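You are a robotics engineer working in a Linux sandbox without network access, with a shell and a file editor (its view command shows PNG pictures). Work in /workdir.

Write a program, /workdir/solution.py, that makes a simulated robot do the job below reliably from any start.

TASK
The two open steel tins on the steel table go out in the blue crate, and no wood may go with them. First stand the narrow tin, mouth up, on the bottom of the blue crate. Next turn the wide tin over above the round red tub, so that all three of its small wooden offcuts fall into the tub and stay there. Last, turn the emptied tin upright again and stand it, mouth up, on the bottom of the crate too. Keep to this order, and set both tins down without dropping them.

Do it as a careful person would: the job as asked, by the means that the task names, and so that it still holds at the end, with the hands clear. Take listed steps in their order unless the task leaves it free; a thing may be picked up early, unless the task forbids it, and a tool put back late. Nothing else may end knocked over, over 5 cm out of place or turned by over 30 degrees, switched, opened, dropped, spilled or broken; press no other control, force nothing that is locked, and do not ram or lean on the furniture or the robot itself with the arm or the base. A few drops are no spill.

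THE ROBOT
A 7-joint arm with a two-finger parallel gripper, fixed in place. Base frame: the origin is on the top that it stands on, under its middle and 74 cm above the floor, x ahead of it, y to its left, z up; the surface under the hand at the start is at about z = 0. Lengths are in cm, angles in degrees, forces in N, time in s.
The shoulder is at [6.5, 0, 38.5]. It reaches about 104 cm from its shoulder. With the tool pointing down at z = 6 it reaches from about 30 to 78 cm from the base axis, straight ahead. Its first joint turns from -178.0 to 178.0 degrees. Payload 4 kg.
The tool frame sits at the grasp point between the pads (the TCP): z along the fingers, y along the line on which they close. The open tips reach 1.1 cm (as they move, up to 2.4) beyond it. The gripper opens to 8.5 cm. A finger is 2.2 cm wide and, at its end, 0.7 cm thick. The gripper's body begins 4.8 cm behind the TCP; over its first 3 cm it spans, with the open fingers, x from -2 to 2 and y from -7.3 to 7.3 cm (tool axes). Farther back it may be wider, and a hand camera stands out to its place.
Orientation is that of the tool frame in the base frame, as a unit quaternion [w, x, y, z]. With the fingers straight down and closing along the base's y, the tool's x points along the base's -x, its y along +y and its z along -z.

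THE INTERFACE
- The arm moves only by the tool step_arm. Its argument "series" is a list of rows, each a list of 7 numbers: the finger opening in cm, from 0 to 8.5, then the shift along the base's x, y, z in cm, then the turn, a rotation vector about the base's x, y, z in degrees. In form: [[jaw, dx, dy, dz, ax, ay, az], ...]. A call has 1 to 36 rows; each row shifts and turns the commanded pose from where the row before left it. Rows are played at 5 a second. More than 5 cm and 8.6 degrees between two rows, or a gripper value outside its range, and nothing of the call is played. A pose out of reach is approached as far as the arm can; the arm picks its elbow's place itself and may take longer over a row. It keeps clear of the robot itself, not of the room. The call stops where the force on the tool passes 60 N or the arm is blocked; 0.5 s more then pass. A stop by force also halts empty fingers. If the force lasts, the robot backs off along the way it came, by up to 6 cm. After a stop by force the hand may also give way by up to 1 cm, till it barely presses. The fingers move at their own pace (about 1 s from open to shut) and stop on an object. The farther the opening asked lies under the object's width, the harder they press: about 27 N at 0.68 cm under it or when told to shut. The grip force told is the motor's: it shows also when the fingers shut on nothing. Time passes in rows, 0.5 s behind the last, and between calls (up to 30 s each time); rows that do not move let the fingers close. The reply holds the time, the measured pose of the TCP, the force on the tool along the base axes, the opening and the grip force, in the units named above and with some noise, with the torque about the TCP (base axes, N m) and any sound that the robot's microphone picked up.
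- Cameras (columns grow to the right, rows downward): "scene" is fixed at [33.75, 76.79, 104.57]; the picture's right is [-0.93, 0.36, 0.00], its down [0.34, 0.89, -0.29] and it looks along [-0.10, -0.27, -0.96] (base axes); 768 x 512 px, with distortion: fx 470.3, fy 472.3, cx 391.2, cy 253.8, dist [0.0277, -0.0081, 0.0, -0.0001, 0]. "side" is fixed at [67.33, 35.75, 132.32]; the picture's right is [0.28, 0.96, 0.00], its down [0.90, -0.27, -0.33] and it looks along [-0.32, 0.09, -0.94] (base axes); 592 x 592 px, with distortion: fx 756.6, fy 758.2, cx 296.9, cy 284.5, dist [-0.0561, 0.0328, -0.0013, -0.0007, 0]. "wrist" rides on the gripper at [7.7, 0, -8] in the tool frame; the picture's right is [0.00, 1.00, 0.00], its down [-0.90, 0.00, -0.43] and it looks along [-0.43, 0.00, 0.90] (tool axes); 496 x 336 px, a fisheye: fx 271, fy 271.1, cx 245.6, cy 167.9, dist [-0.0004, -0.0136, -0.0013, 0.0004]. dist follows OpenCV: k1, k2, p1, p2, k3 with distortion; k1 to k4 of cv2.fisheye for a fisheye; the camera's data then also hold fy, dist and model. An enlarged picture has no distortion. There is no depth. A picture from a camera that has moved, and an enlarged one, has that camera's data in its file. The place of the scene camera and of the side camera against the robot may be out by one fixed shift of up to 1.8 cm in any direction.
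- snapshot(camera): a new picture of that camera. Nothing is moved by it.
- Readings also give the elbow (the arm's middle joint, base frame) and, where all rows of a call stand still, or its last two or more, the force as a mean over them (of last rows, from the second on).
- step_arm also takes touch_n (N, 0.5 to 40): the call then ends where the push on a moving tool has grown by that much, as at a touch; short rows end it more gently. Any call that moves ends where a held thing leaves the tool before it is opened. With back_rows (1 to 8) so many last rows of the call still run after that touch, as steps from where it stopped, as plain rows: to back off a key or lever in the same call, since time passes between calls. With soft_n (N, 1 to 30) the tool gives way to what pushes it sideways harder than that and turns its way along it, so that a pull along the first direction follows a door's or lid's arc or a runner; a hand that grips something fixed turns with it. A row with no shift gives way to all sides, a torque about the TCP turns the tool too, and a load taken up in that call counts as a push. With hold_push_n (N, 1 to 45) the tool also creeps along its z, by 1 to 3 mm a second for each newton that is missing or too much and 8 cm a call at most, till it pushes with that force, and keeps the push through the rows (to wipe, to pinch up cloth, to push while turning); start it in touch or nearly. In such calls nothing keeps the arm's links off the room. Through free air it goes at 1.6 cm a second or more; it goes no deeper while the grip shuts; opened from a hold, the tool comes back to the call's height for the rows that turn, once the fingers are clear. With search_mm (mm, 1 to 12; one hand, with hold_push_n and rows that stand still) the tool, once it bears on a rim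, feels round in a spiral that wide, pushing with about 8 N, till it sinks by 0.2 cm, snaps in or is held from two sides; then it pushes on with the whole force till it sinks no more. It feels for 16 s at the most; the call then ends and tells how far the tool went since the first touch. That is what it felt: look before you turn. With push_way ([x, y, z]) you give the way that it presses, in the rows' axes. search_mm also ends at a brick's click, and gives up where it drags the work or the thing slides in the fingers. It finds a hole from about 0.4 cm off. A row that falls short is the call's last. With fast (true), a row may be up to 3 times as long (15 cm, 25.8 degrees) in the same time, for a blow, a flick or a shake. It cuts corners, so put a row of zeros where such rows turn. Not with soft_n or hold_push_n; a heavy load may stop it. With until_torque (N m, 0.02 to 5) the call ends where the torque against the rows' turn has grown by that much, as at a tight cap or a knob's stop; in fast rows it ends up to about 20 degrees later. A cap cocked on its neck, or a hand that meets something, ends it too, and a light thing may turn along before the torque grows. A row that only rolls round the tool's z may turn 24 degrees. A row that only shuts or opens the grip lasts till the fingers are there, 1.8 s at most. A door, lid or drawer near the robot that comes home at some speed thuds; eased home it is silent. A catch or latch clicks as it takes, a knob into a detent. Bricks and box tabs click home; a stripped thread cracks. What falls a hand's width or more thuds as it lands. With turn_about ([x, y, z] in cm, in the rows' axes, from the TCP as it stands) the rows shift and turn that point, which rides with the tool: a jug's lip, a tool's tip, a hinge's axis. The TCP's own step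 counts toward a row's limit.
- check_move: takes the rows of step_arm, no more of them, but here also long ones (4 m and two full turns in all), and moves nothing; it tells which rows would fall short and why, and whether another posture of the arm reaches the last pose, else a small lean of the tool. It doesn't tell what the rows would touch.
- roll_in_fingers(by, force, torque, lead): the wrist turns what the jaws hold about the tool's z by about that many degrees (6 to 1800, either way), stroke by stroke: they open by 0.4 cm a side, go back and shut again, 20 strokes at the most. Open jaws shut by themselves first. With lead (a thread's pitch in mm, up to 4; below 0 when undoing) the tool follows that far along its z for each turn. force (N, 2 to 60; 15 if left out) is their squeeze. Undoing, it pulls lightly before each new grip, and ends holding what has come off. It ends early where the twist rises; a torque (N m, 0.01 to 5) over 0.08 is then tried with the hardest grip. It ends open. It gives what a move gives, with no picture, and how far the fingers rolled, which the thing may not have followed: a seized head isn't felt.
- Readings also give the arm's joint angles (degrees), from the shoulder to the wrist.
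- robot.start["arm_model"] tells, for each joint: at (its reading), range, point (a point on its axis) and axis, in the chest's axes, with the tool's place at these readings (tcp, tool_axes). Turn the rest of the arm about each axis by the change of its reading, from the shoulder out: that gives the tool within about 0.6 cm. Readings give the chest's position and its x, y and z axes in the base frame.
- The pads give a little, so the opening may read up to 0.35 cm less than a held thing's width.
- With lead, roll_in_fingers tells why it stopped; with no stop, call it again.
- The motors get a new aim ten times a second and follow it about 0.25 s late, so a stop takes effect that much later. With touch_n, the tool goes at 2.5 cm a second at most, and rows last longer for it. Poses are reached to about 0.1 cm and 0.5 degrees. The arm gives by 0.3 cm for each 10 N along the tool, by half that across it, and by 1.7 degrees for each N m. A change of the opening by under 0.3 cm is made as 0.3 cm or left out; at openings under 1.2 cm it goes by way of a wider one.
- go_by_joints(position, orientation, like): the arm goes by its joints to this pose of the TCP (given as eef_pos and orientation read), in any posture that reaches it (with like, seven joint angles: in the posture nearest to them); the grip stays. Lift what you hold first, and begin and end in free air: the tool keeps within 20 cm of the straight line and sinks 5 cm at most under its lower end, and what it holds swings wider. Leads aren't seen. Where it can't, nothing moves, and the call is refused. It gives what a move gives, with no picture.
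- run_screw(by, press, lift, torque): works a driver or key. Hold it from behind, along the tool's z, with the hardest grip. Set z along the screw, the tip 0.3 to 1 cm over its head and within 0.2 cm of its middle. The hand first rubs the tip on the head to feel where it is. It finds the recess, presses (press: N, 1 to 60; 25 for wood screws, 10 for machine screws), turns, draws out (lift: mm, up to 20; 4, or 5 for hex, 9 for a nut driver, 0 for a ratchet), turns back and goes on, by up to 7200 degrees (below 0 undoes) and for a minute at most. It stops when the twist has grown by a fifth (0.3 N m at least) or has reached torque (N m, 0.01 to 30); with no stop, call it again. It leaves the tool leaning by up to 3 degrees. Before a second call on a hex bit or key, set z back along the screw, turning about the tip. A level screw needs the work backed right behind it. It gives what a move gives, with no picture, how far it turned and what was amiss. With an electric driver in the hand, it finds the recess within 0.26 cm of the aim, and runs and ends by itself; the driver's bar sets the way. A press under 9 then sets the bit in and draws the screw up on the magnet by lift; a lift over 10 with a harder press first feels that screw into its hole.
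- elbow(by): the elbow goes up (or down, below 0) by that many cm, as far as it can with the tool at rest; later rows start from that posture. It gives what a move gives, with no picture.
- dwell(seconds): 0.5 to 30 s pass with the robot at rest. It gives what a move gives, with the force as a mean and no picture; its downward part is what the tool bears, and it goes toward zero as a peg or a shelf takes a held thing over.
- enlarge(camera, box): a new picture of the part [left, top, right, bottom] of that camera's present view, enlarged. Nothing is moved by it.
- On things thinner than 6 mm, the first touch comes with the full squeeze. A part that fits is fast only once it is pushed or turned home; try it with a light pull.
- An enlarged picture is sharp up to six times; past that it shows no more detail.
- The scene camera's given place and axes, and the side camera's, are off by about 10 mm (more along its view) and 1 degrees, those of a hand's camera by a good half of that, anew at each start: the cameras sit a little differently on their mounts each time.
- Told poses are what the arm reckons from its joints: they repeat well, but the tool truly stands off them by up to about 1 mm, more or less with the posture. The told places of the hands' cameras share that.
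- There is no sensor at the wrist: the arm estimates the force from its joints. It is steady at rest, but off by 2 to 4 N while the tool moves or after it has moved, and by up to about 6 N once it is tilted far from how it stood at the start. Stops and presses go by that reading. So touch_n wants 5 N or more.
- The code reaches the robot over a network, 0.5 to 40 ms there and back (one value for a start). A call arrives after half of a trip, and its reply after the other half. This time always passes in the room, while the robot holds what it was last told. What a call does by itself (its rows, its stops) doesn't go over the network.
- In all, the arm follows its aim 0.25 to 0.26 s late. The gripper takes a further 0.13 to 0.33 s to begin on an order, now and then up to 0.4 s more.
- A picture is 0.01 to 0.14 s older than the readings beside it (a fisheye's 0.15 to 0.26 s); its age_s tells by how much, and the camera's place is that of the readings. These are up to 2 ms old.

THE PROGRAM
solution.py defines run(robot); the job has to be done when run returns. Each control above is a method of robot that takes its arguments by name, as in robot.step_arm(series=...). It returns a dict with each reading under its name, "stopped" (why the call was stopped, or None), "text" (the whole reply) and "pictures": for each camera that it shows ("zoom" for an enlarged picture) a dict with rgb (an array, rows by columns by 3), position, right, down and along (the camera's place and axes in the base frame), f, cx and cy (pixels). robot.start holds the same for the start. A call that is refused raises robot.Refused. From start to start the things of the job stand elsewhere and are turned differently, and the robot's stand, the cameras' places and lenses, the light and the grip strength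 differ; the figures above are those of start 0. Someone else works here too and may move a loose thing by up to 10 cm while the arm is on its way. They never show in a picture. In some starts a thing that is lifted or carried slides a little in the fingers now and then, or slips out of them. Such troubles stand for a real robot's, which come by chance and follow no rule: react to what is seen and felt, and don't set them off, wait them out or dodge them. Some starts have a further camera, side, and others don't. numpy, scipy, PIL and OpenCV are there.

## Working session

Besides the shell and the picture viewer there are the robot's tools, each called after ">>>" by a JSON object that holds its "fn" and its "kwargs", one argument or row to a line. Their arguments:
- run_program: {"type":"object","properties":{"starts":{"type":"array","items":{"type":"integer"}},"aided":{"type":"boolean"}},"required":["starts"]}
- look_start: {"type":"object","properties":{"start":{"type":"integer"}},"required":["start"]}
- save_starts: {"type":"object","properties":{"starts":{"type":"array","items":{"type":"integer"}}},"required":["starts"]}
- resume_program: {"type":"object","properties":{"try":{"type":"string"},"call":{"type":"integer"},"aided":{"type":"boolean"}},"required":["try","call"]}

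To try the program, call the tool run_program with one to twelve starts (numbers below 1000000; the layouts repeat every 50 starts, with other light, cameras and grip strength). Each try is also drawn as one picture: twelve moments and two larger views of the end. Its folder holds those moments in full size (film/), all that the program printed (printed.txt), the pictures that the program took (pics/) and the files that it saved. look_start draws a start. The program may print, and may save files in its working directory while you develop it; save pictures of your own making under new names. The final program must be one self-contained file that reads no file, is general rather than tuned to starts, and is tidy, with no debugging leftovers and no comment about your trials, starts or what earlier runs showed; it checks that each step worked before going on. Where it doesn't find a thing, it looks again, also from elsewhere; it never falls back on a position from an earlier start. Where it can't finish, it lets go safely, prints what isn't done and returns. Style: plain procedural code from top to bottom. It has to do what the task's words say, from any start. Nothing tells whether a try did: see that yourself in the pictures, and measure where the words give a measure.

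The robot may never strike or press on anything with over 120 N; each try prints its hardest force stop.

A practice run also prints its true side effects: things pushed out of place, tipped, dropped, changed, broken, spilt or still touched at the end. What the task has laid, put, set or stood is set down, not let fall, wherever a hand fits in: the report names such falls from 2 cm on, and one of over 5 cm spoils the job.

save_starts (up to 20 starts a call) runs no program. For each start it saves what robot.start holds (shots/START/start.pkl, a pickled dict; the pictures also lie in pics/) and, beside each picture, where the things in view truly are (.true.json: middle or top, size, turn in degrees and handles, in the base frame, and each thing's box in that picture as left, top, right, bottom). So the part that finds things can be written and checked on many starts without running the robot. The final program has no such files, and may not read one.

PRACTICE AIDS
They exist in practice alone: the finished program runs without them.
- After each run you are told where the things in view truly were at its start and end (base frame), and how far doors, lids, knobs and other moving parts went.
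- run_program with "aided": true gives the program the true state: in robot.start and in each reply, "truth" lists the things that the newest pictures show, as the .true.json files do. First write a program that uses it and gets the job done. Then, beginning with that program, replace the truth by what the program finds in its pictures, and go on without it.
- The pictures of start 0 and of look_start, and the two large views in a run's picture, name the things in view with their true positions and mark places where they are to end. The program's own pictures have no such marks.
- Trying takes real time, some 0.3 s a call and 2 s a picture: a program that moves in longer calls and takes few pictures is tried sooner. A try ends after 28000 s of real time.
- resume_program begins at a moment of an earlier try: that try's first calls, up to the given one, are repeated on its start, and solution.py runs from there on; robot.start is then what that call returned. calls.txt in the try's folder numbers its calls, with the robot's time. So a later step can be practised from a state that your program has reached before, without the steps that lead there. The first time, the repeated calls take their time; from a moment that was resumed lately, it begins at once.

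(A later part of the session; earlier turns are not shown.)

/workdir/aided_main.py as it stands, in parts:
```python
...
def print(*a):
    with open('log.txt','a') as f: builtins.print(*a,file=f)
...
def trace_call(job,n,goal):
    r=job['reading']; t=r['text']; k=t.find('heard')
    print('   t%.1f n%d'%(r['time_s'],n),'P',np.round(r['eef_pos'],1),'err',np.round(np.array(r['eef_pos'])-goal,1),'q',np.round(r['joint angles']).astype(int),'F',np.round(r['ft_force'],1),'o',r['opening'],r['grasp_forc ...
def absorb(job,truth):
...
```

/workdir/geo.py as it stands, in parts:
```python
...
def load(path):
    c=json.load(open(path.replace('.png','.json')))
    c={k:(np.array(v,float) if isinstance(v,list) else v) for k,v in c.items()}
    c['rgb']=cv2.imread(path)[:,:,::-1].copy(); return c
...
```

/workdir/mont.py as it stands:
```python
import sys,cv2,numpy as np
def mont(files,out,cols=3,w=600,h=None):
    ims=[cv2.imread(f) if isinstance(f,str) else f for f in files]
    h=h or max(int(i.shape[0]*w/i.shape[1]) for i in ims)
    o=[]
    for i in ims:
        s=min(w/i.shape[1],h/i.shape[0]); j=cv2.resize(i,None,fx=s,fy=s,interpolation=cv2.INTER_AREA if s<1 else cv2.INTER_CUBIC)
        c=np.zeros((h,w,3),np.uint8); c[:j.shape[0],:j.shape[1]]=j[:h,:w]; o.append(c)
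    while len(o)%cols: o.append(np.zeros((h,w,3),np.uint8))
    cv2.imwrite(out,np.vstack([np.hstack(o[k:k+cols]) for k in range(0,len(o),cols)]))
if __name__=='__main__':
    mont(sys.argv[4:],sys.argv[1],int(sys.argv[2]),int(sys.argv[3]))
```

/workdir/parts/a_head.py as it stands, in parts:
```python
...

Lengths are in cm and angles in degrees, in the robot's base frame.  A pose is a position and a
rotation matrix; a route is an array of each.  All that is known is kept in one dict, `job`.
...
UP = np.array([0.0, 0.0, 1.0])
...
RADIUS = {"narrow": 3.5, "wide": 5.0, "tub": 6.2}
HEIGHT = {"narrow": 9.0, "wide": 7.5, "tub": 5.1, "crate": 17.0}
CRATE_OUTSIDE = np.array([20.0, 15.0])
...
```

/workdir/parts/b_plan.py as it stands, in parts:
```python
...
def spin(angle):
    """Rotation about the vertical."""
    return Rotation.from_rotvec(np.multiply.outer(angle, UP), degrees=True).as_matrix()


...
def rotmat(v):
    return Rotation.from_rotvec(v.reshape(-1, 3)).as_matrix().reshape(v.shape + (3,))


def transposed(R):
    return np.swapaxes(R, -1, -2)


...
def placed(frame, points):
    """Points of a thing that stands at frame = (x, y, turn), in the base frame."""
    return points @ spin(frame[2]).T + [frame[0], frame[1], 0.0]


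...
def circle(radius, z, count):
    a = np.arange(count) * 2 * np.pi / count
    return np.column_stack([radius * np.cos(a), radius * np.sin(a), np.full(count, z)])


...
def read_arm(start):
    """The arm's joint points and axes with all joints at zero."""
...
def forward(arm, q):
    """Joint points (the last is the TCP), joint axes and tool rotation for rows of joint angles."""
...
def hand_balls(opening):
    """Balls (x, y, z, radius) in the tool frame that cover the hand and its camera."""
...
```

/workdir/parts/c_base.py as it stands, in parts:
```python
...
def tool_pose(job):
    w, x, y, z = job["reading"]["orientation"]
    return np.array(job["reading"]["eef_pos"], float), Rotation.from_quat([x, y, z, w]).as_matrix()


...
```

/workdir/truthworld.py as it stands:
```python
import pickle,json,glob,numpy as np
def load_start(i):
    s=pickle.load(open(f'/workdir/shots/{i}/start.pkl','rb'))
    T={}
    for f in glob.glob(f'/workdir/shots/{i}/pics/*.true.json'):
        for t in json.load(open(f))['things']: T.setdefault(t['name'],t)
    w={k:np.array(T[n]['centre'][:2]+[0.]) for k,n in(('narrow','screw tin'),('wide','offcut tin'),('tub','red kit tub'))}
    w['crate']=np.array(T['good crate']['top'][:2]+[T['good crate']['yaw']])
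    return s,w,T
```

View /tmp/m.png

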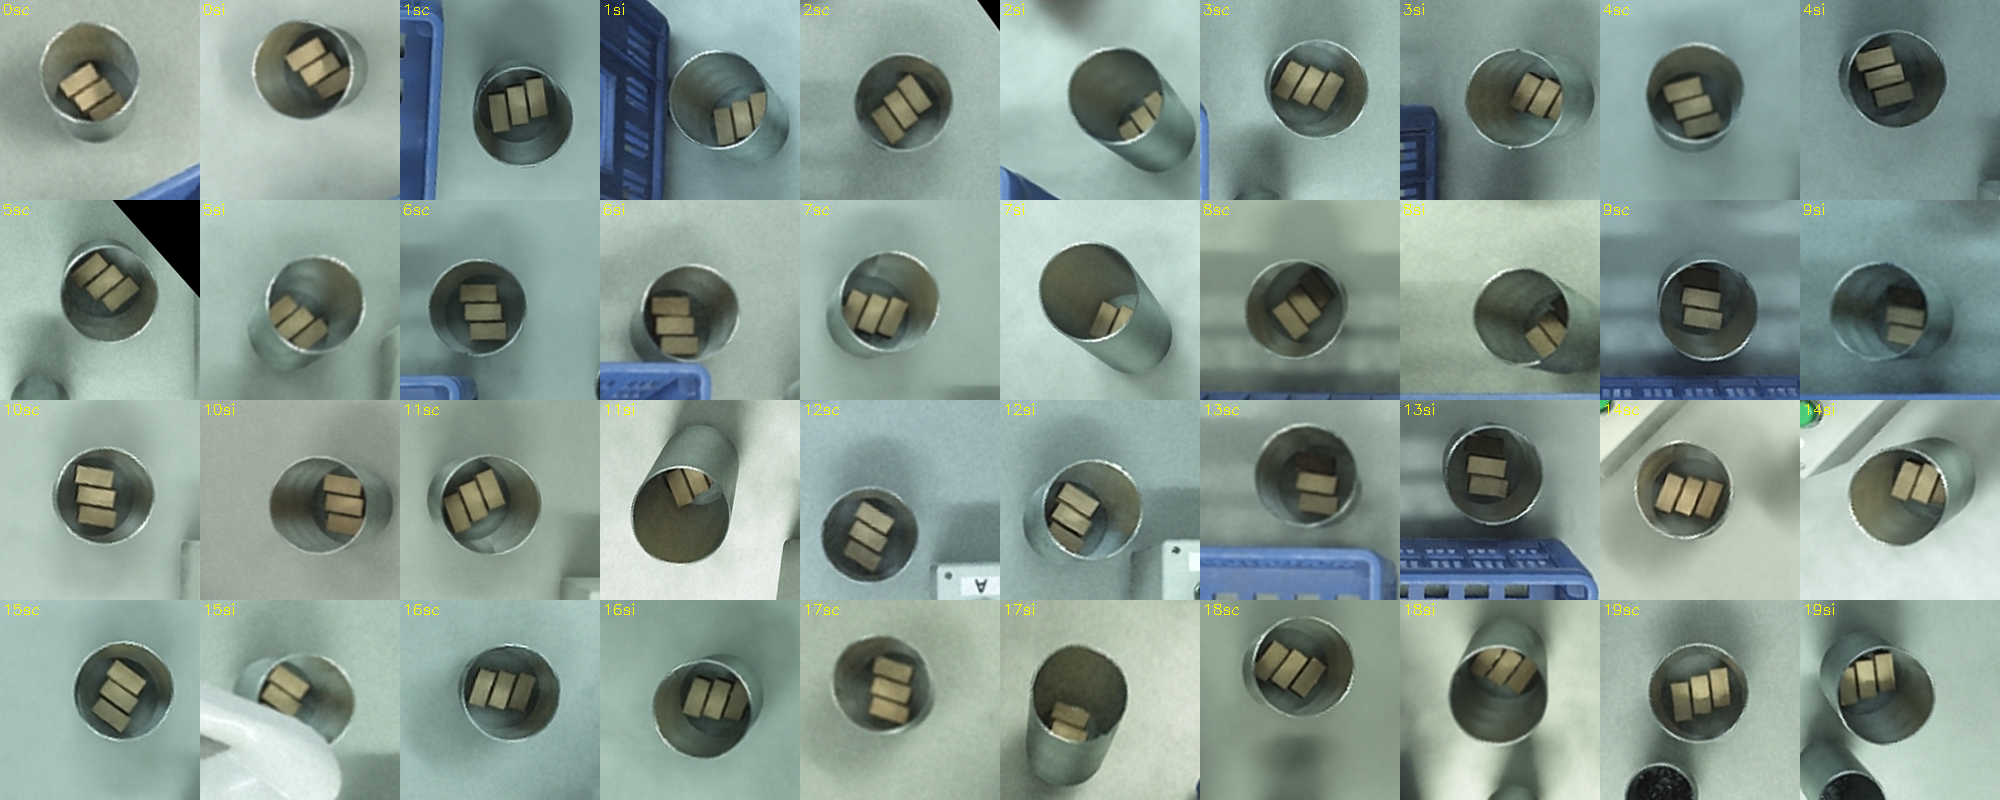

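```bash
cd /workdir && cat > parts/d_see.py <<'EOF'

# ---------------------------------------------------------------- pictures

def project(view, fix, points):
    """Pixels of points; `fix` is the shift and turn of the camera against its told place."""
    axes = view["axes"] @ rotmat(np.radians(fix[3:]))
    x, y, z = np.moveaxis((points - view["position"] - view["axes"] @ fix[:3]) @ axes, -1, 0)
    k, r = view["dist"], np.hypot(x, y) + 1e-9
    angle = np.minimum(np.arctan2(r, z), 1.3)
    if view["model"] == "fisheye":
        scale = angle * np.polyval([k[3], k[2], k[1], k[0], 1], angle ** 2) / r
        u, v = x * scale, y * scale
    else:
        t = np.tan(np.minimum(angle, 0.95))
        a, b, radial = x * t / r, y * t / r, np.polyval([k[4], k[1], k[0], 1], t * t)
        u = a * radial + 2 * k[2] * a * b + k[3] * (t * t + 2 * a * a)
        v = b * radial + 2 * k[3] * a * b + k[2] * (t * t + 2 * b * b)
    return np.stack([view["cx"] + view["f"] * u, view["cy"] + view["fy"] * v], -1)


def sample(image, pixels):
    """Values of an image at pixels; NaN outside it."""
    flat = pixels.reshape(-1, 2).astype(np.float32)
    padded = np.resize(flat, (len(flat) // 1000 + 1, 1000, 2))
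    values = cv2.remap(image, padded, None, cv2.INTER_LINEAR, borderValue=np.nan)
    return values.ravel()[:len(flat)].reshape(pixels.shape[:-1])


def shown(view, measure, points):
    """A colour measure of the picture at points of the room; NaN where they are out of sight."""
    return sample(view[measure], project(view, view["fix"], points))


def hidden_by_robot(job, view):
    """The pixels of a picture that the hand, the arm and a tin in the hand cover."""
    P, R = tool_pose(job)
    balls = hand_balls(max(job["reading"]["opening"], 0.0))
    balls = np.column_stack([P + balls[:, :3] @ R.T, balls[:, 3] + 0.15])[(balls[:, 2] > -6.9) | (view["camera"] != "wrist")]
    if view["camera"] != "wrist":
        joints = forward(job["arm"], np.array([job["reading"]["joint angles"]], float))[0][0]
        links = np.vstack([np.linspace(joints[a], joints[b], 12) for a, b in ((0, 1), (1, 3), (3, 5))])
        balls = np.vstack([balls + [0, 0, 0, 0.8], np.column_stack([links, np.full(len(links), 5.0)])])
    shell = np.vstack([circle(np.cos(a), np.sin(a), 10) for a in (-1.2, -0.6, 0, 0.6, 1.2)])
    mask = np.zeros(view["rgb"].shape[:2], np.uint8)
    for pixels in project(view, view["fix"], balls[:, None, :3] + balls[:, None, 3:] * shell):
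        cv2.fillConvexPoly(mask, cv2.convexHull(pixels.astype(np.int32)), 1)
    return mask > 0


def make_view(job, camera, picture):
    """A picture with the colour measures that tell the things apart; NaN where the robot is in the way."""
    view = dict(picture, camera=camera, fix=job["fix"][camera])
    view["axes"] = np.column_stack([picture[key] for key in ("right", "down", "along")])
    rgb = cv2.GaussianBlur(picture["rgb"].astype(np.float32), (0, 0), 0.7)
    rgb[hidden_by_robot(job, view)] = np.nan
    r, g, b = np.moveaxis(rgb, -1, 0)
    total = r + g + b + 30
    view.update(dark=-np.log(total), red=(r - np.maximum(g, b)) / total, blue=(b - np.maximum(r, 0.9 * g)) / total,
                green=(g - np.maximum(r, b)) / total, warm=(np.minimum(r, 1.15 * g) - b) / total)
    return view


def level_grid(centre, span, step, z):
    """A square grid of points at one height."""
    shifts = np.arange(-int(span / step), int(span / step) + 1) * step
    x, y = np.meshgrid(centre[0] + shifts, centre[1] + shifts)
    return np.stack([x, y, np.full(x.shape, z)], -1)


# ---------------------------------------------------------------- outlines of things

# For each thing: the measure that drops across its outline, and by how much at least.
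EDGES = {"narrow": ("dark", 0.05), "wide": ("dark", 0.05), "tub": ("red", 0.03), "crate": ("blue", 0.02)}
EDGE_RADIUS = {"narrow": 3.3, "wide": 4.8, "tub": 6.15}


def in_base(name, poses, points):
    """Points of a thing's own frame for rows of its poses: (x, y, turn) of the crate, (x, y, z) of the others."""
    poses = np.asarray(poses)[..., None, :]
    if name == "crate":
        return points @ transposed(spin(poses[..., 0, 2])) + poses * [1, 1, 0]
    return points + poses


def outline(name, poses, eye):
    """Points on a thing's outline as seen from `eye`, and their outward directions, in its own frame."""
    if name == "crate":
        along = np.linspace(-0.85, 0.85, 14)
        normals = np.repeat([[1.0, 0, 0], [-1, 0, 0], [0, 1, 0], [0, -1, 0]], len(along), 0)
        points = (normals + np.tile(along, 4)[:, None] * np.cross(UP, normals)) * np.append(CRATE_OUTSIDE, 0)
        own_eye = (eye - poses * [1, 1, 0])[..., None, :] @ spin(poses[..., 2])
        facing = np.sum((own_eye - points) * normals, -1, keepdims=True) > 0.05 * eye[2]
        return points + np.where(facing, -0.8 * normals, UP * (HEIGHT[name] - 0.4)), normals
    normals = circle(1.0, 0.0, 48)
    if name == "tub":
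        normals = normals[normals @ (eye - poses) < RADIUS[name] + 0.2 * eye[2]]
    return normals * EDGE_RADIUS[name] + UP * HEIGHT[name], normals


def trace(view, name, pose, points, normals, width):
    """Where an outline truly runs near its expected place: its points, their pixels and the pixel normals."""
    measure, drop = EDGES[name]
    at, out, ahead = (project(view, view["fix"], in_base(name, pose, points + d))
                      for d in (0, width * normals, 0.1 * np.cross(UP, normals)))
    across = (ahead - at)[:, ::-1] * [1, -1]
    across /= np.linalg.norm(across, axis=1, keepdims=True) + 1e-9
    reach = np.sum((out - at) * across, 1)
    across *= np.sign(reach)[:, None]
    line = at[:, None] + (np.maximum(np.abs(reach), 2.0)[:, None] * np.linspace(-1, 1, 41))[..., None] * across[:, None]
    fall = sample(view[measure], line - across[:, None]) - sample(view[measure], line + across[:, None])
    best, each = np.argmax(np.nan_to_num(fall), 1), np.arange(len(points))
    good = np.isfinite(fall).all(1) & (fall[each, best] > drop) & (best % 40 > 0)
    return {"name": name, "view": view, "points": points[good], "pixels": line[each, best][good], "across": across[good]}


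def misfit(sighting, fix, pose):
    """Distances in pixels between a traced outline and the thing at a pose."""
    pixels = project(sighting["view"], fix, in_base(sighting["name"], pose, sighting["points"]))
    return np.sum((pixels - sighting["pixels"]) * sighting["across"], 1)


def free_part(name):
    """Which of a pose's three numbers are measured."""
    return np.array([1.0, 1.0, 1.0 if name == "crate" else 0.0])


def refine(view, name, pose):
    """Fits a thing's pose to its outline in one picture."""
    for width in (1.6, 0.8, 0.5) if name == "crate" else (0.5, 0.3):
        sighting = trace(view, name, pose, *outline(name, pose, view["position"]), width)
        cost = lambda d: np.concatenate([misfit(sighting, view["fix"], pose + d * free_part(name)), 0.3 * d])
        pose = pose + least_squares(cost, np.zeros(3), loss="cauchy").x * free_part(name)
    return dict(sighting, pose=pose)


def ring_scores(view, name, pose, span):
    """For a grid of poses of a round thing: how well its rim shows (up to 1), and what part of it is in sight."""
    measure, drop = EDGES[name]
    step, radius = 0.2, EDGE_RADIUS[name]
    grid = level_grid(pose, span + radius, step, pose[2] + HEIGHT[name])
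    image = shown(view, measure, grid)
    slope = [cv2.Sobel(image, -1, dx, 1 - dx, scale=-0.25) for dx in (1, 0)]
    size = np.sqrt(slope[0] ** 2 + slope[1] ** 2 + drop ** 2)
    x, y, _ = np.moveaxis(level_grid([0, 0], radius + 0.5, step, 0), -1, 0)
    ring = np.maximum(1 - np.abs(np.hypot(x, y) - radius) / step, 0)
    ring /= ring.sum()
    score = sum(cv2.filter2D(np.nan_to_num(s / size), -1, ring * d / radius, borderType=cv2.BORDER_CONSTANT) for s, d in zip(slope, (x, y)))
    seen = cv2.filter2D(np.isfinite(size).astype(np.float32), -1, ring, borderType=cv2.BORDER_CONSTANT)
    return (grid - UP * HEIGHT[name]).reshape(-1, 3), (score / np.maximum(seen, 0.6)).ravel(), seen.ravel()


def crate_scores(view, poses, gap):
    """For rows of poses of the crate: how well its outline shows (up to 1), and what part of it is in sight."""
    points, normals = outline("crate", poses, view["position"])
    inner, outer = (shown(view, "blue", in_base("crate", poses, points + s * normals)) for s in (-gap, gap))
    drop = np.clip((inner - outer) / 0.07, -1, 1)
    seen = np.isfinite(drop).mean(1)
    return poses, np.nansum(drop, 1) / len(normals) / np.maximum(seen, 0.5), seen


def candidates(view, name, pose, span, turn_span=0.0, count=3):
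    """The likeliest places of a thing within `span` of a pose, each fitted to the picture; the best comes first."""
    if name == "crate":
        turns = np.arange(-int(turn_span / 5), int(turn_span / 5) + 1) * 5.0
        poses = np.vstack([level_grid(pose, span, 1.5, pose[2] + turn).reshape(-1, 3) for turn in turns])
        poses, score, seen = crate_scores(view, poses, 1.6)
    else:
        poses, score, seen = ring_scores(view, name, pose, span)
    found = []
    for _ in range(count):
        best = np.argmax(score)
        if score[best] > 0.2:
            sighting = dict(refine(view, name, poses[best]), score=score[best], seen=seen[best])
            if name == "crate":
                _, (sighting["score"],), (sighting["seen"],) = crate_scores(view, sighting["pose"][None], 0.6)
            found.append(sighting)
        score[np.linalg.norm((poses - poses[best]) * [1, 1, 0.2], axis=1) < 3] = -1
    return sorted(found, key=lambda sighting: -sighting["score"])


def inside(view, name, pose, measure):
    """A measure's values over the mouth of a tin or of the tub."""
    disc = np.vstack([circle(f * RADIUS[name], HEIGHT[name], int(60 * f)) for f in np.arange(0.1, 0.9, 0.1)])
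    values = shown(view, measure, pose + disc)
    return values[np.isfinite(values)]

EOF
cat > lib.py <<'EOF'
import sys,time,glob,pickle,numpy as np
from truthworld import *
from mont import mont
exec(''.join(open(f).read() for f in sorted(glob.glob('/workdir/parts/[a-e]_*.py'))))
np.set_printoptions(suppress=True,linewidth=200,precision=2)
NAMES={'screw tin':'narrow','offcut tin':'wide','red kit tub':'tub'}
def tworld(truth):
    w={}
    for t in truth:
        if t['name'] in NAMES:
            n=NAMES[t['name']]; w[n]=np.array(t['centre'][:2]+[t['foot_top_z'][0]])
        if t['name']=='good crate': w['crate']=np.array(t['top'][:2]+[t['yaw']])
    return w
EOF
cat > seetest.py <<'EOF'
from lib import *
for i in map(int,sys.argv[1:]):
    s,w,T=load_start(i)
    job={'arm':read_arm(s),'world':w,'reading':s,'fix':{c:np.zeros(6) for c in s['pictures']}}
    out='%2d'%i
    for c in('scene','side'):
        v=make_view(job,c,s['pictures'][c]); t=time.time()
        for n in('narrow','wide','tub'):
            f=candidates(v,n,np.array([10,0,0.]),115,count=4)
            good=[x for x in f if np.linalg.norm(x['pose']-w[n])<7]; bad=[x for x in f if np.linalg.norm(x['pose']-w[n])>=7]
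            out+=' | %.2f %.2f'%(good[0]['score'] if good else 0,bad[0]['score'] if bad else 0)
        out+=' |'
    print(out,'%.1fs'%(time.time()-t),flush=True)
EOF
export OMP_NUM_THREADS=1 OPENBLAS_NUM_THREADS=1; python3 seetest.py $(seq 0 19) > /tmp/a.txt & python3 seetest.py $(seq 20 39) > /tmp/b.txt; wait; cat /tmp/a.txt /tmp/b.txt
```

```text
 0 | 0.99 0.76 | 0.94 0.61 | 0.98 0.33 | | 0.98 0.86 | 0.96 0.71 | 0.89 0.31 | 1.4s
 1 | 0.99 0.75 | 0.98 0.69 | 0.99 0.35 | | 0.95 0.75 | 0.78 0.82 | 0.83 0.30 | 1.3s
 2 | 0.97 0.73 | 0.96 0.62 | 0.98 0.34 | | 0.94 0.70 | 0.74 0.81 | 0.83 0.32 | 1.3s
 3 | 0.99 0.62 | 0.91 0.70 | 0.99 0.40 | | 0.91 0.76 | 0.74 0.81 | 0.93 0.36 | 1.3s
 4 | 0.99 0.63 | 0.95 0.75 | 0.98 0.32 | | 0.99 0.77 | 0.97 0.73 | 0.99 0.31 | 1.4s
 5 | 0.99 0.79 | 0.81 0.79 | 0.99 0.39 | | 0.94 0.68 | 0.78 0.67 | 0.90 0.33 | 1.3s
 6 | 0.97 0.65 | 0.68 0.82 | 0.98 0.34 | | 0.92 0.79 | 0.77 0.67 | 0.44 0.33 | 1.3s
 7 | 0.99 0.81 | 0.93 0.72 | 0.96 0.35 | | 0.99 0.69 | 0.81 0.76 | 0.92 0.33 | 1.3s
 8 | 0.98 0.78 | 0.95 0.84 | 0.99 0.37 | | 0.99 0.78 | 0.71 0.81 | 0.88 0.34 | 1.3s
 9 | 0.99 0.74 | 0.97 0.77 | 0.99 0.41 | | 0.99 0.77 | 0.62 0.80 | 0.97 0.38 | 1.3s
10 | 0.98 0.63 | 0.95 0.82 | 0.98 0.34 | | 0.84 0.78 | 0.92 0.83 | 0.91 0.35 | 1.3s
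11 | 0.99 0.76 | 0.95 0.72 | 0.99 0.34 | | 0.88 0.74 | 0.94 0.82 | 0.97 0.32 | 1.3s
12 | 0.98 0.72 | 0.95 0.72 | 0.97 0.34 | | 0.99 0.72 | 0.82 0.69 | 0.96 0.37 | 1.3s
13 | 0.99 0.73 | 0.92 0.59 | 0.97 0.35 | | 0.98 0.78 | 0.66 0.84 | 0.99 0.31 | 1.3s
14 | 0.98 0.83 | 0.93 0.64 | 0.97 0.32 | | 0.99 0.62 | 0.95 0.78 | 0.94 0.34 | 1.3s
15 | 0.98 0.84 | 0.98 0.74 | 0.98 0.37 | | 0.99 0.77 | 0.85 0.64 | 0.30 0.32 | 1.3s
16 | 0.99 0.80 | 0.95 0.74 | 0.99 0.46 | | 0.98 0.77 | 0.98 0.71 | 0.98 0.33 | 1.3s
17 | 0.98 0.61 | 0.97 0.67 | 0.98 0.36 | | 0.99 0.73 | 0.91 0.78 | 0.98 0.49 | 1.3s
18 | 0.99 0.85 | 0.97 0.68 | 0.98 0.39 | | 0.99 0.69 | 0.91 0.87 | 0.99 0.43 | 1.3s
19 | 0.99 0.66 | 0.91 0.67 | 0.99 0.31 | | 0.99 0.71 | 0.87 0.86 | 0.99 0.38 | 1.3s
20 | 0.98 0.75 | 0.82 0.77 | 0.99 0.36 | | 0.99 0.80 | 0.91 0.62 | 0.91 0.35 | 1.3s
21 | 0.84 0.82 | 0.84 0.66 | 0.98 0.42 | | 0.93 0.79 | 0.82 0.70 | 0.98 0.43 | 1.3s
22 | 0.99 0.82 | 0.97 0.72 | 0.98 0.41 | | 0.99 0.74 | 0.82 0.82 | 0.83 0.36 | 1.3s
23 | 0.98 0.78 | 0.94 0.69 | 0.99 0.35 | | 0.98 0.77 | 0.78 0.77 | 0.96 0.33 | 1.3s
24 | 0.94 0.77 | 0.98 0.67 | 0.98 0.36 | | 0.96 0.82 | 0.91 0.63 | 0.83 0.35 | 1.4s
25 | 0.90 0.77 | 0.66 0.64 | 0.97 0.34 | | 0.99 0.66 | 0.84 0.68 | 0.67 0.34 | 1.3s
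26 | 0.98 0.78 | 0.97 0.69 | 0.99 0.32 | | 0.95 0.63 | 0.86 0.68 | 0.82 0.38 | 1.3s
27 | 0.99 0.77 | 0.86 0.81 | 0.99 0.33 | | 0.96 0.80 | 0.87 0.78 | 0.96 0.42 | 1.3s
28 | 1.00 0.77 | 0.96 0.65 | 0.94 0.33 | | 0.99 0.82 | 0.97 0.70 | 0.99 0.32 | 1.3s
29 | 0.96 0.80 | 0.77 0.74 | 0.98 0.31 | | 0.99 0.79 | 0.95 0.83 | 0.99 0.36 | 1.3s
30 | 0.97 0.66 | 0.84 0.64 | 0.94 0.35 | | 0.99 0.81 | 0.89 0.67 | 0.99 0.38 | 1.3s
31 | 0.99 0.60 | 0.92 0.56 | 0.96 0.39 | | 0.99 0.69 | 0.89 0.88 | 0.99 0.38 | 1.3s
32 | 0.99 0.60 | 0.96 0.73 | 0.97 0.36 | | 0.99 0.79 | 0.85 0.69 | 0.99 0.33 | 1.3s
33 | 0.99 0.79 | 0.89 0.69 | 0.99 0.32 | | 0.99 0.78 | 0.85 0.81 | 0.88 0.37 | 1.3s
34 | 0.99 0.74 | 0.85 0.75 | 0.99 0.36 | | 0.99 0.66 | 0.93 0.60 | 0.96 0.33 | 1.3s
35 | 0.99 0.63 | 0.88 0.89 | 0.99 0.39 | | 0.98 0.65 | 0.91 0.76 | 0.97 0.32 | 1.2s
36 | 0.99 0.75 | 0.95 0.78 | 0.98 0.39 | | 0.91 0.61 | 0.96 0.76 | 0.79 0.43 | 1.3s
37 | 0.95 0.77 | 0.83 0.72 | 0.99 0.34 | | 0.96 0.68 | 0.98 0.59 | 0.90 0.36 | 1.3s
38 | 0.99 0.77 | 0.95 0.78 | 0.98 0.41 | | 0.98 0.74 | 0.77 0.82 | 0.83 0.27 | 1.3s
39 | 0.98 0.76 | 0.79 0.72 | 0.98 0.35 | | 0.97 0.79 | 0.91 0.70 | 0.76 0.38 | 1.3s
```

```bash
cd /workdir && python3 - <<'EOF'
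s=open('parts/d_see.py').read()
a=s.index('def ring_scores'); b=s.index('def crate_scores')
s=s[:a]+'''def ring_scores(view, name, pose, span):
    """For a grid of poses of a round thing: how well its rim shows (up to 1), and what part of it is in sight.

    The score is high where the picture has sharp edges that run along the rim, however faint they are.
    """
    measure, drop = EDGES[name]
    step, radius = 0.2, EDGE_RADIUS[name]
    grid = level_grid(pose, span + radius, step, pose[2] + HEIGHT[name])
    image = shown(view, measure, grid)
    slope = -(cv2.Sobel(image, -1, 1, 0) + 1j * cv2.Sobel(image, -1, 0, 1)) / 4
    known, slope = np.isfinite(slope), np.nan_to_num(slope)
    size = np.abs(slope)
    weight = size ** 2 / (size ** 2 + drop ** 2 + cv2.blur(size, (7, 7)) ** 2 / 2)
    offset = level_grid([0, 0], radius + 0.5, step, 0) @ [1, 1j, 0]
    ring = np.maximum(1 - np.abs(np.abs(offset) - radius) / step, 0)
    round_ring = lambda field, kernel: cv2.filter2D(field.astype(np.float32), -1, kernel * ring / ring.sum(), borderType=0)
    score = sum(round_ring(weight * wave(n * np.angle(slope)), wave(n * np.angle(offset))) for n in (1, 2, 3) for wave in (np.cos, np.sin)) / 3
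    seen = round_ring(known, 1.0)
    return (grid - UP * HEIGHT[name]).reshape(-1, 3), (score / np.maximum(seen, 0.6)).ravel(), seen.ravel()


'''+s[b:]
s=s.replace('"narrow": ("dark", 0.05), "wide": ("dark", 0.05)','"narrow": ("dark", 0.06), "wide": ("dark", 0.04)')
open('parts/d_see.py','w').write(s)
EOF
cat > seetest.py <<'EOF'
from lib import *
o=[]
def patch(v,n,x,txt):
    uv=project(v,v['fix'],level_grid(x['pose'],8,0.16,HEIGHT[n])).astype(np.float32)
    im=cv2.remap(v['rgb'][:,:,::-1].copy(),uv,None,cv2.INTER_CUBIC); cv2.putText(im,txt,(1,10),0,.35,(0,255,255),1); return im
rows=[]
for i in map(int,sys.argv[2:]):
    s,w,T=load_start(i)
    job={'arm':read_arm(s),'world':w,'reading':s,'fix':{c:np.zeros(6) for c in s['pictures']}}
    for c in('scene','side'):
        v=make_view(job,c,s['pictures'][c]); t=time.time()
        for n in('narrow','wide','tub'):
            f=candidates(v,n,np.array([10,0,0.]),115,count=4)
            good=[x for x in f if np.linalg.norm(x['pose']-w[n])<7]; bad=[x for x in f if np.linalg.norm(x['pose']-w[n])>=7]
            rows.append((i,c,n,good[0]['score'] if good else 0,bad[0]['score'] if bad else 0,patch(v,n,good[0],'%d%s %.2f'%(i,c[:2],good[0]['score'])) if good else None,patch(v,n,bad[0],'%d%s %.2f'%(i,c[:2],bad[0]['score'])) if bad else None))
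pickle.dump(rows,open(sys.argv[1],'wb'))
EOF
cat > seerep.py <<'EOF'
from lib import *
rows=pickle.load(open('/tmp/a.pk','rb'))+pickle.load(open('/tmp/b.pk','rb')); o=[]
for n in('narrow','wide','tub'):
    r=[x for x in rows if x[2]==n]
    print(n,'good',np.percentile([x[3] for x in r],[0,5,10,25,50,100]),'bad',np.percentile([x[4] for x in r],[50,75,90,100]),'lost',[(x[0],x[1]) for x in r if x[3]<x[4]])
    o+=[x[5] for x in sorted([x for x in r if x[5] is not None],key=lambda x:x[3])[:14]]
    o+=[x[6] for x in sorted([x for x in r if x[6] is not None],key=lambda x:-x[4])[:14]] if n!='tub' else []
mont(o,'/tmp/m.png',14,130)
EOF
export OMP_NUM_THREADS=1 OPENBLAS_NUM_THREADS=1; python3 seetest.py /tmp/a.pk $(seq 0 19) & python3 seetest.py /tmp/b.pk $(seq 20 39); wait; python3 seerep.py
```

```text
narrow good [0.61 0.71 0.74 0.77 0.81 0.89] bad [0.41 0.44 0.46 0.52] lost []
wide good [0.48 0.57 0.61 0.66 0.72 0.84] bad [0.45 0.51 0.55 0.62] lost [(9, 'side')]
tub good [0.24 0.53 0.62 0.71 0.8  0.88] bad [0.   0.   0.22 0.24] lost []
```

View /tmp/m.png

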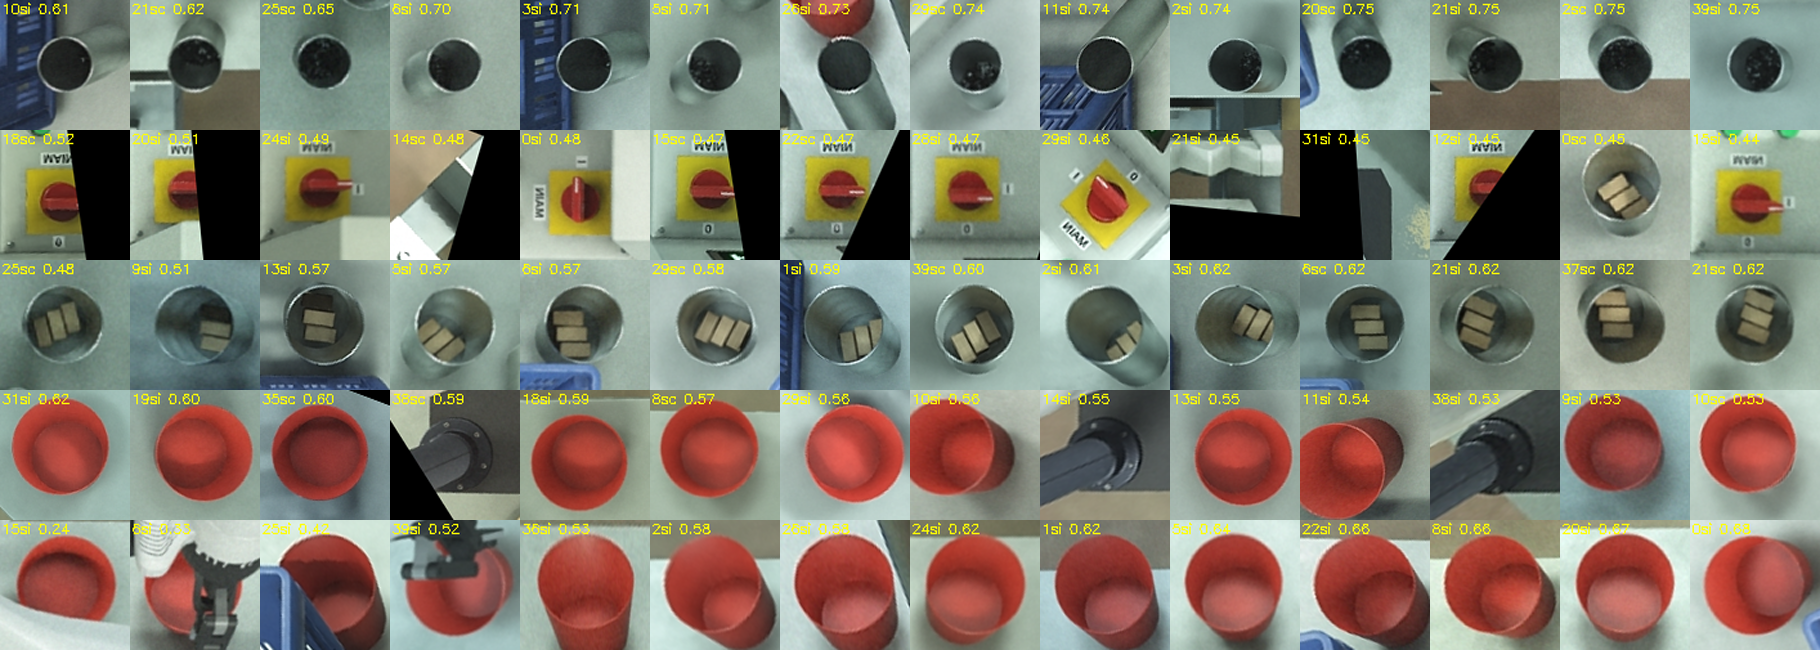

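```bash
cd /workdir && cat > pan.py <<'EOF'
from lib import *
o=[]
for i,c in((0,'scene'),(14,'scene'),(16,'side')):
    s,w,T=load_start(i); fr={0:(34,19.5,-90)}.get(i,(37.8,-10.2,-135))
    job={'arm':read_arm(s),'world':w,'reading':s,'fix':{c:np.zeros(6) for c in s['pictures']}}
    v=make_view(job,c,s['pictures'][c])
    g=level_grid([17,8],26,0.08,9.5); P=placed(fr,g)
    im=cv2.remap(v['rgb'][:,:,::-1].copy(),project(v,v['fix'],P).astype(np.float32),None,cv2.INTER_CUBIC)
    for m,thr in(('green',.12),('warm',.2),('blue',.15)):
        n,l,st,ce=cv2.connectedComponentsWithStats((shown(v,m,P)>thr).astype(np.uint8))
        print(i,m,[(np.round(g[int(y),int(x),:2],1).tolist(),round(float(st[k,4])*.0064,1),round(float(np.nanmax(shown(v,m,P)[l==k])),2)) for k,(x,y) in enumerate(ce) if k and st[k,4]>100])
    o.append(im[::-1].copy())
mont(o,'/tmp/m.png',3,600)
EOF
python3 pan.py
```

```text
0 green [([17.1, -1.6], 5.4, 0.24), ([24.2, -1.8], 5.5, 0.25), ([10.0, -1.5], 5.3, 0.23), ([2.9, -1.4], 5.0, 0.23)]
0 warm [([4.8, 7.9], 41.4, 0.38), ([34.0, 7.4], 23.3, 0.34)]
0 blue [([31.3, -1.9], 3.7, 0.2), ([38.4, -2.1], 3.7, 0.21)]
14 green [([1.7, -0.3], 5.2, 0.23), ([8.6, -0.2], 5.2, 0.24), ([15.6, -0.1], 5.5, 0.25), ([22.4, 0.0], 5.5, 0.25)]
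14 warm [([3.7, 8.9], 42.5, 0.38), ([32.0, 9.3], 21.8, 0.37)]
14 blue [([29.5, 0.1], 3.6, 0.2), ([36.4, 0.2], 3.8, 0.21)]
16 green [([-1.0, -0.2], 5.1, 0.24), ([6.0, -0.1], 5.3, 0.24), ([13.0, 0.0], 5.3, 0.25), ([20.0, 0.1], 5.5, 0.26)]
16 warm [([1.1, 9.4], 41.0, 0.35)]
16 blue [([26.6, -0.1], 2.0, 0.22)]
```

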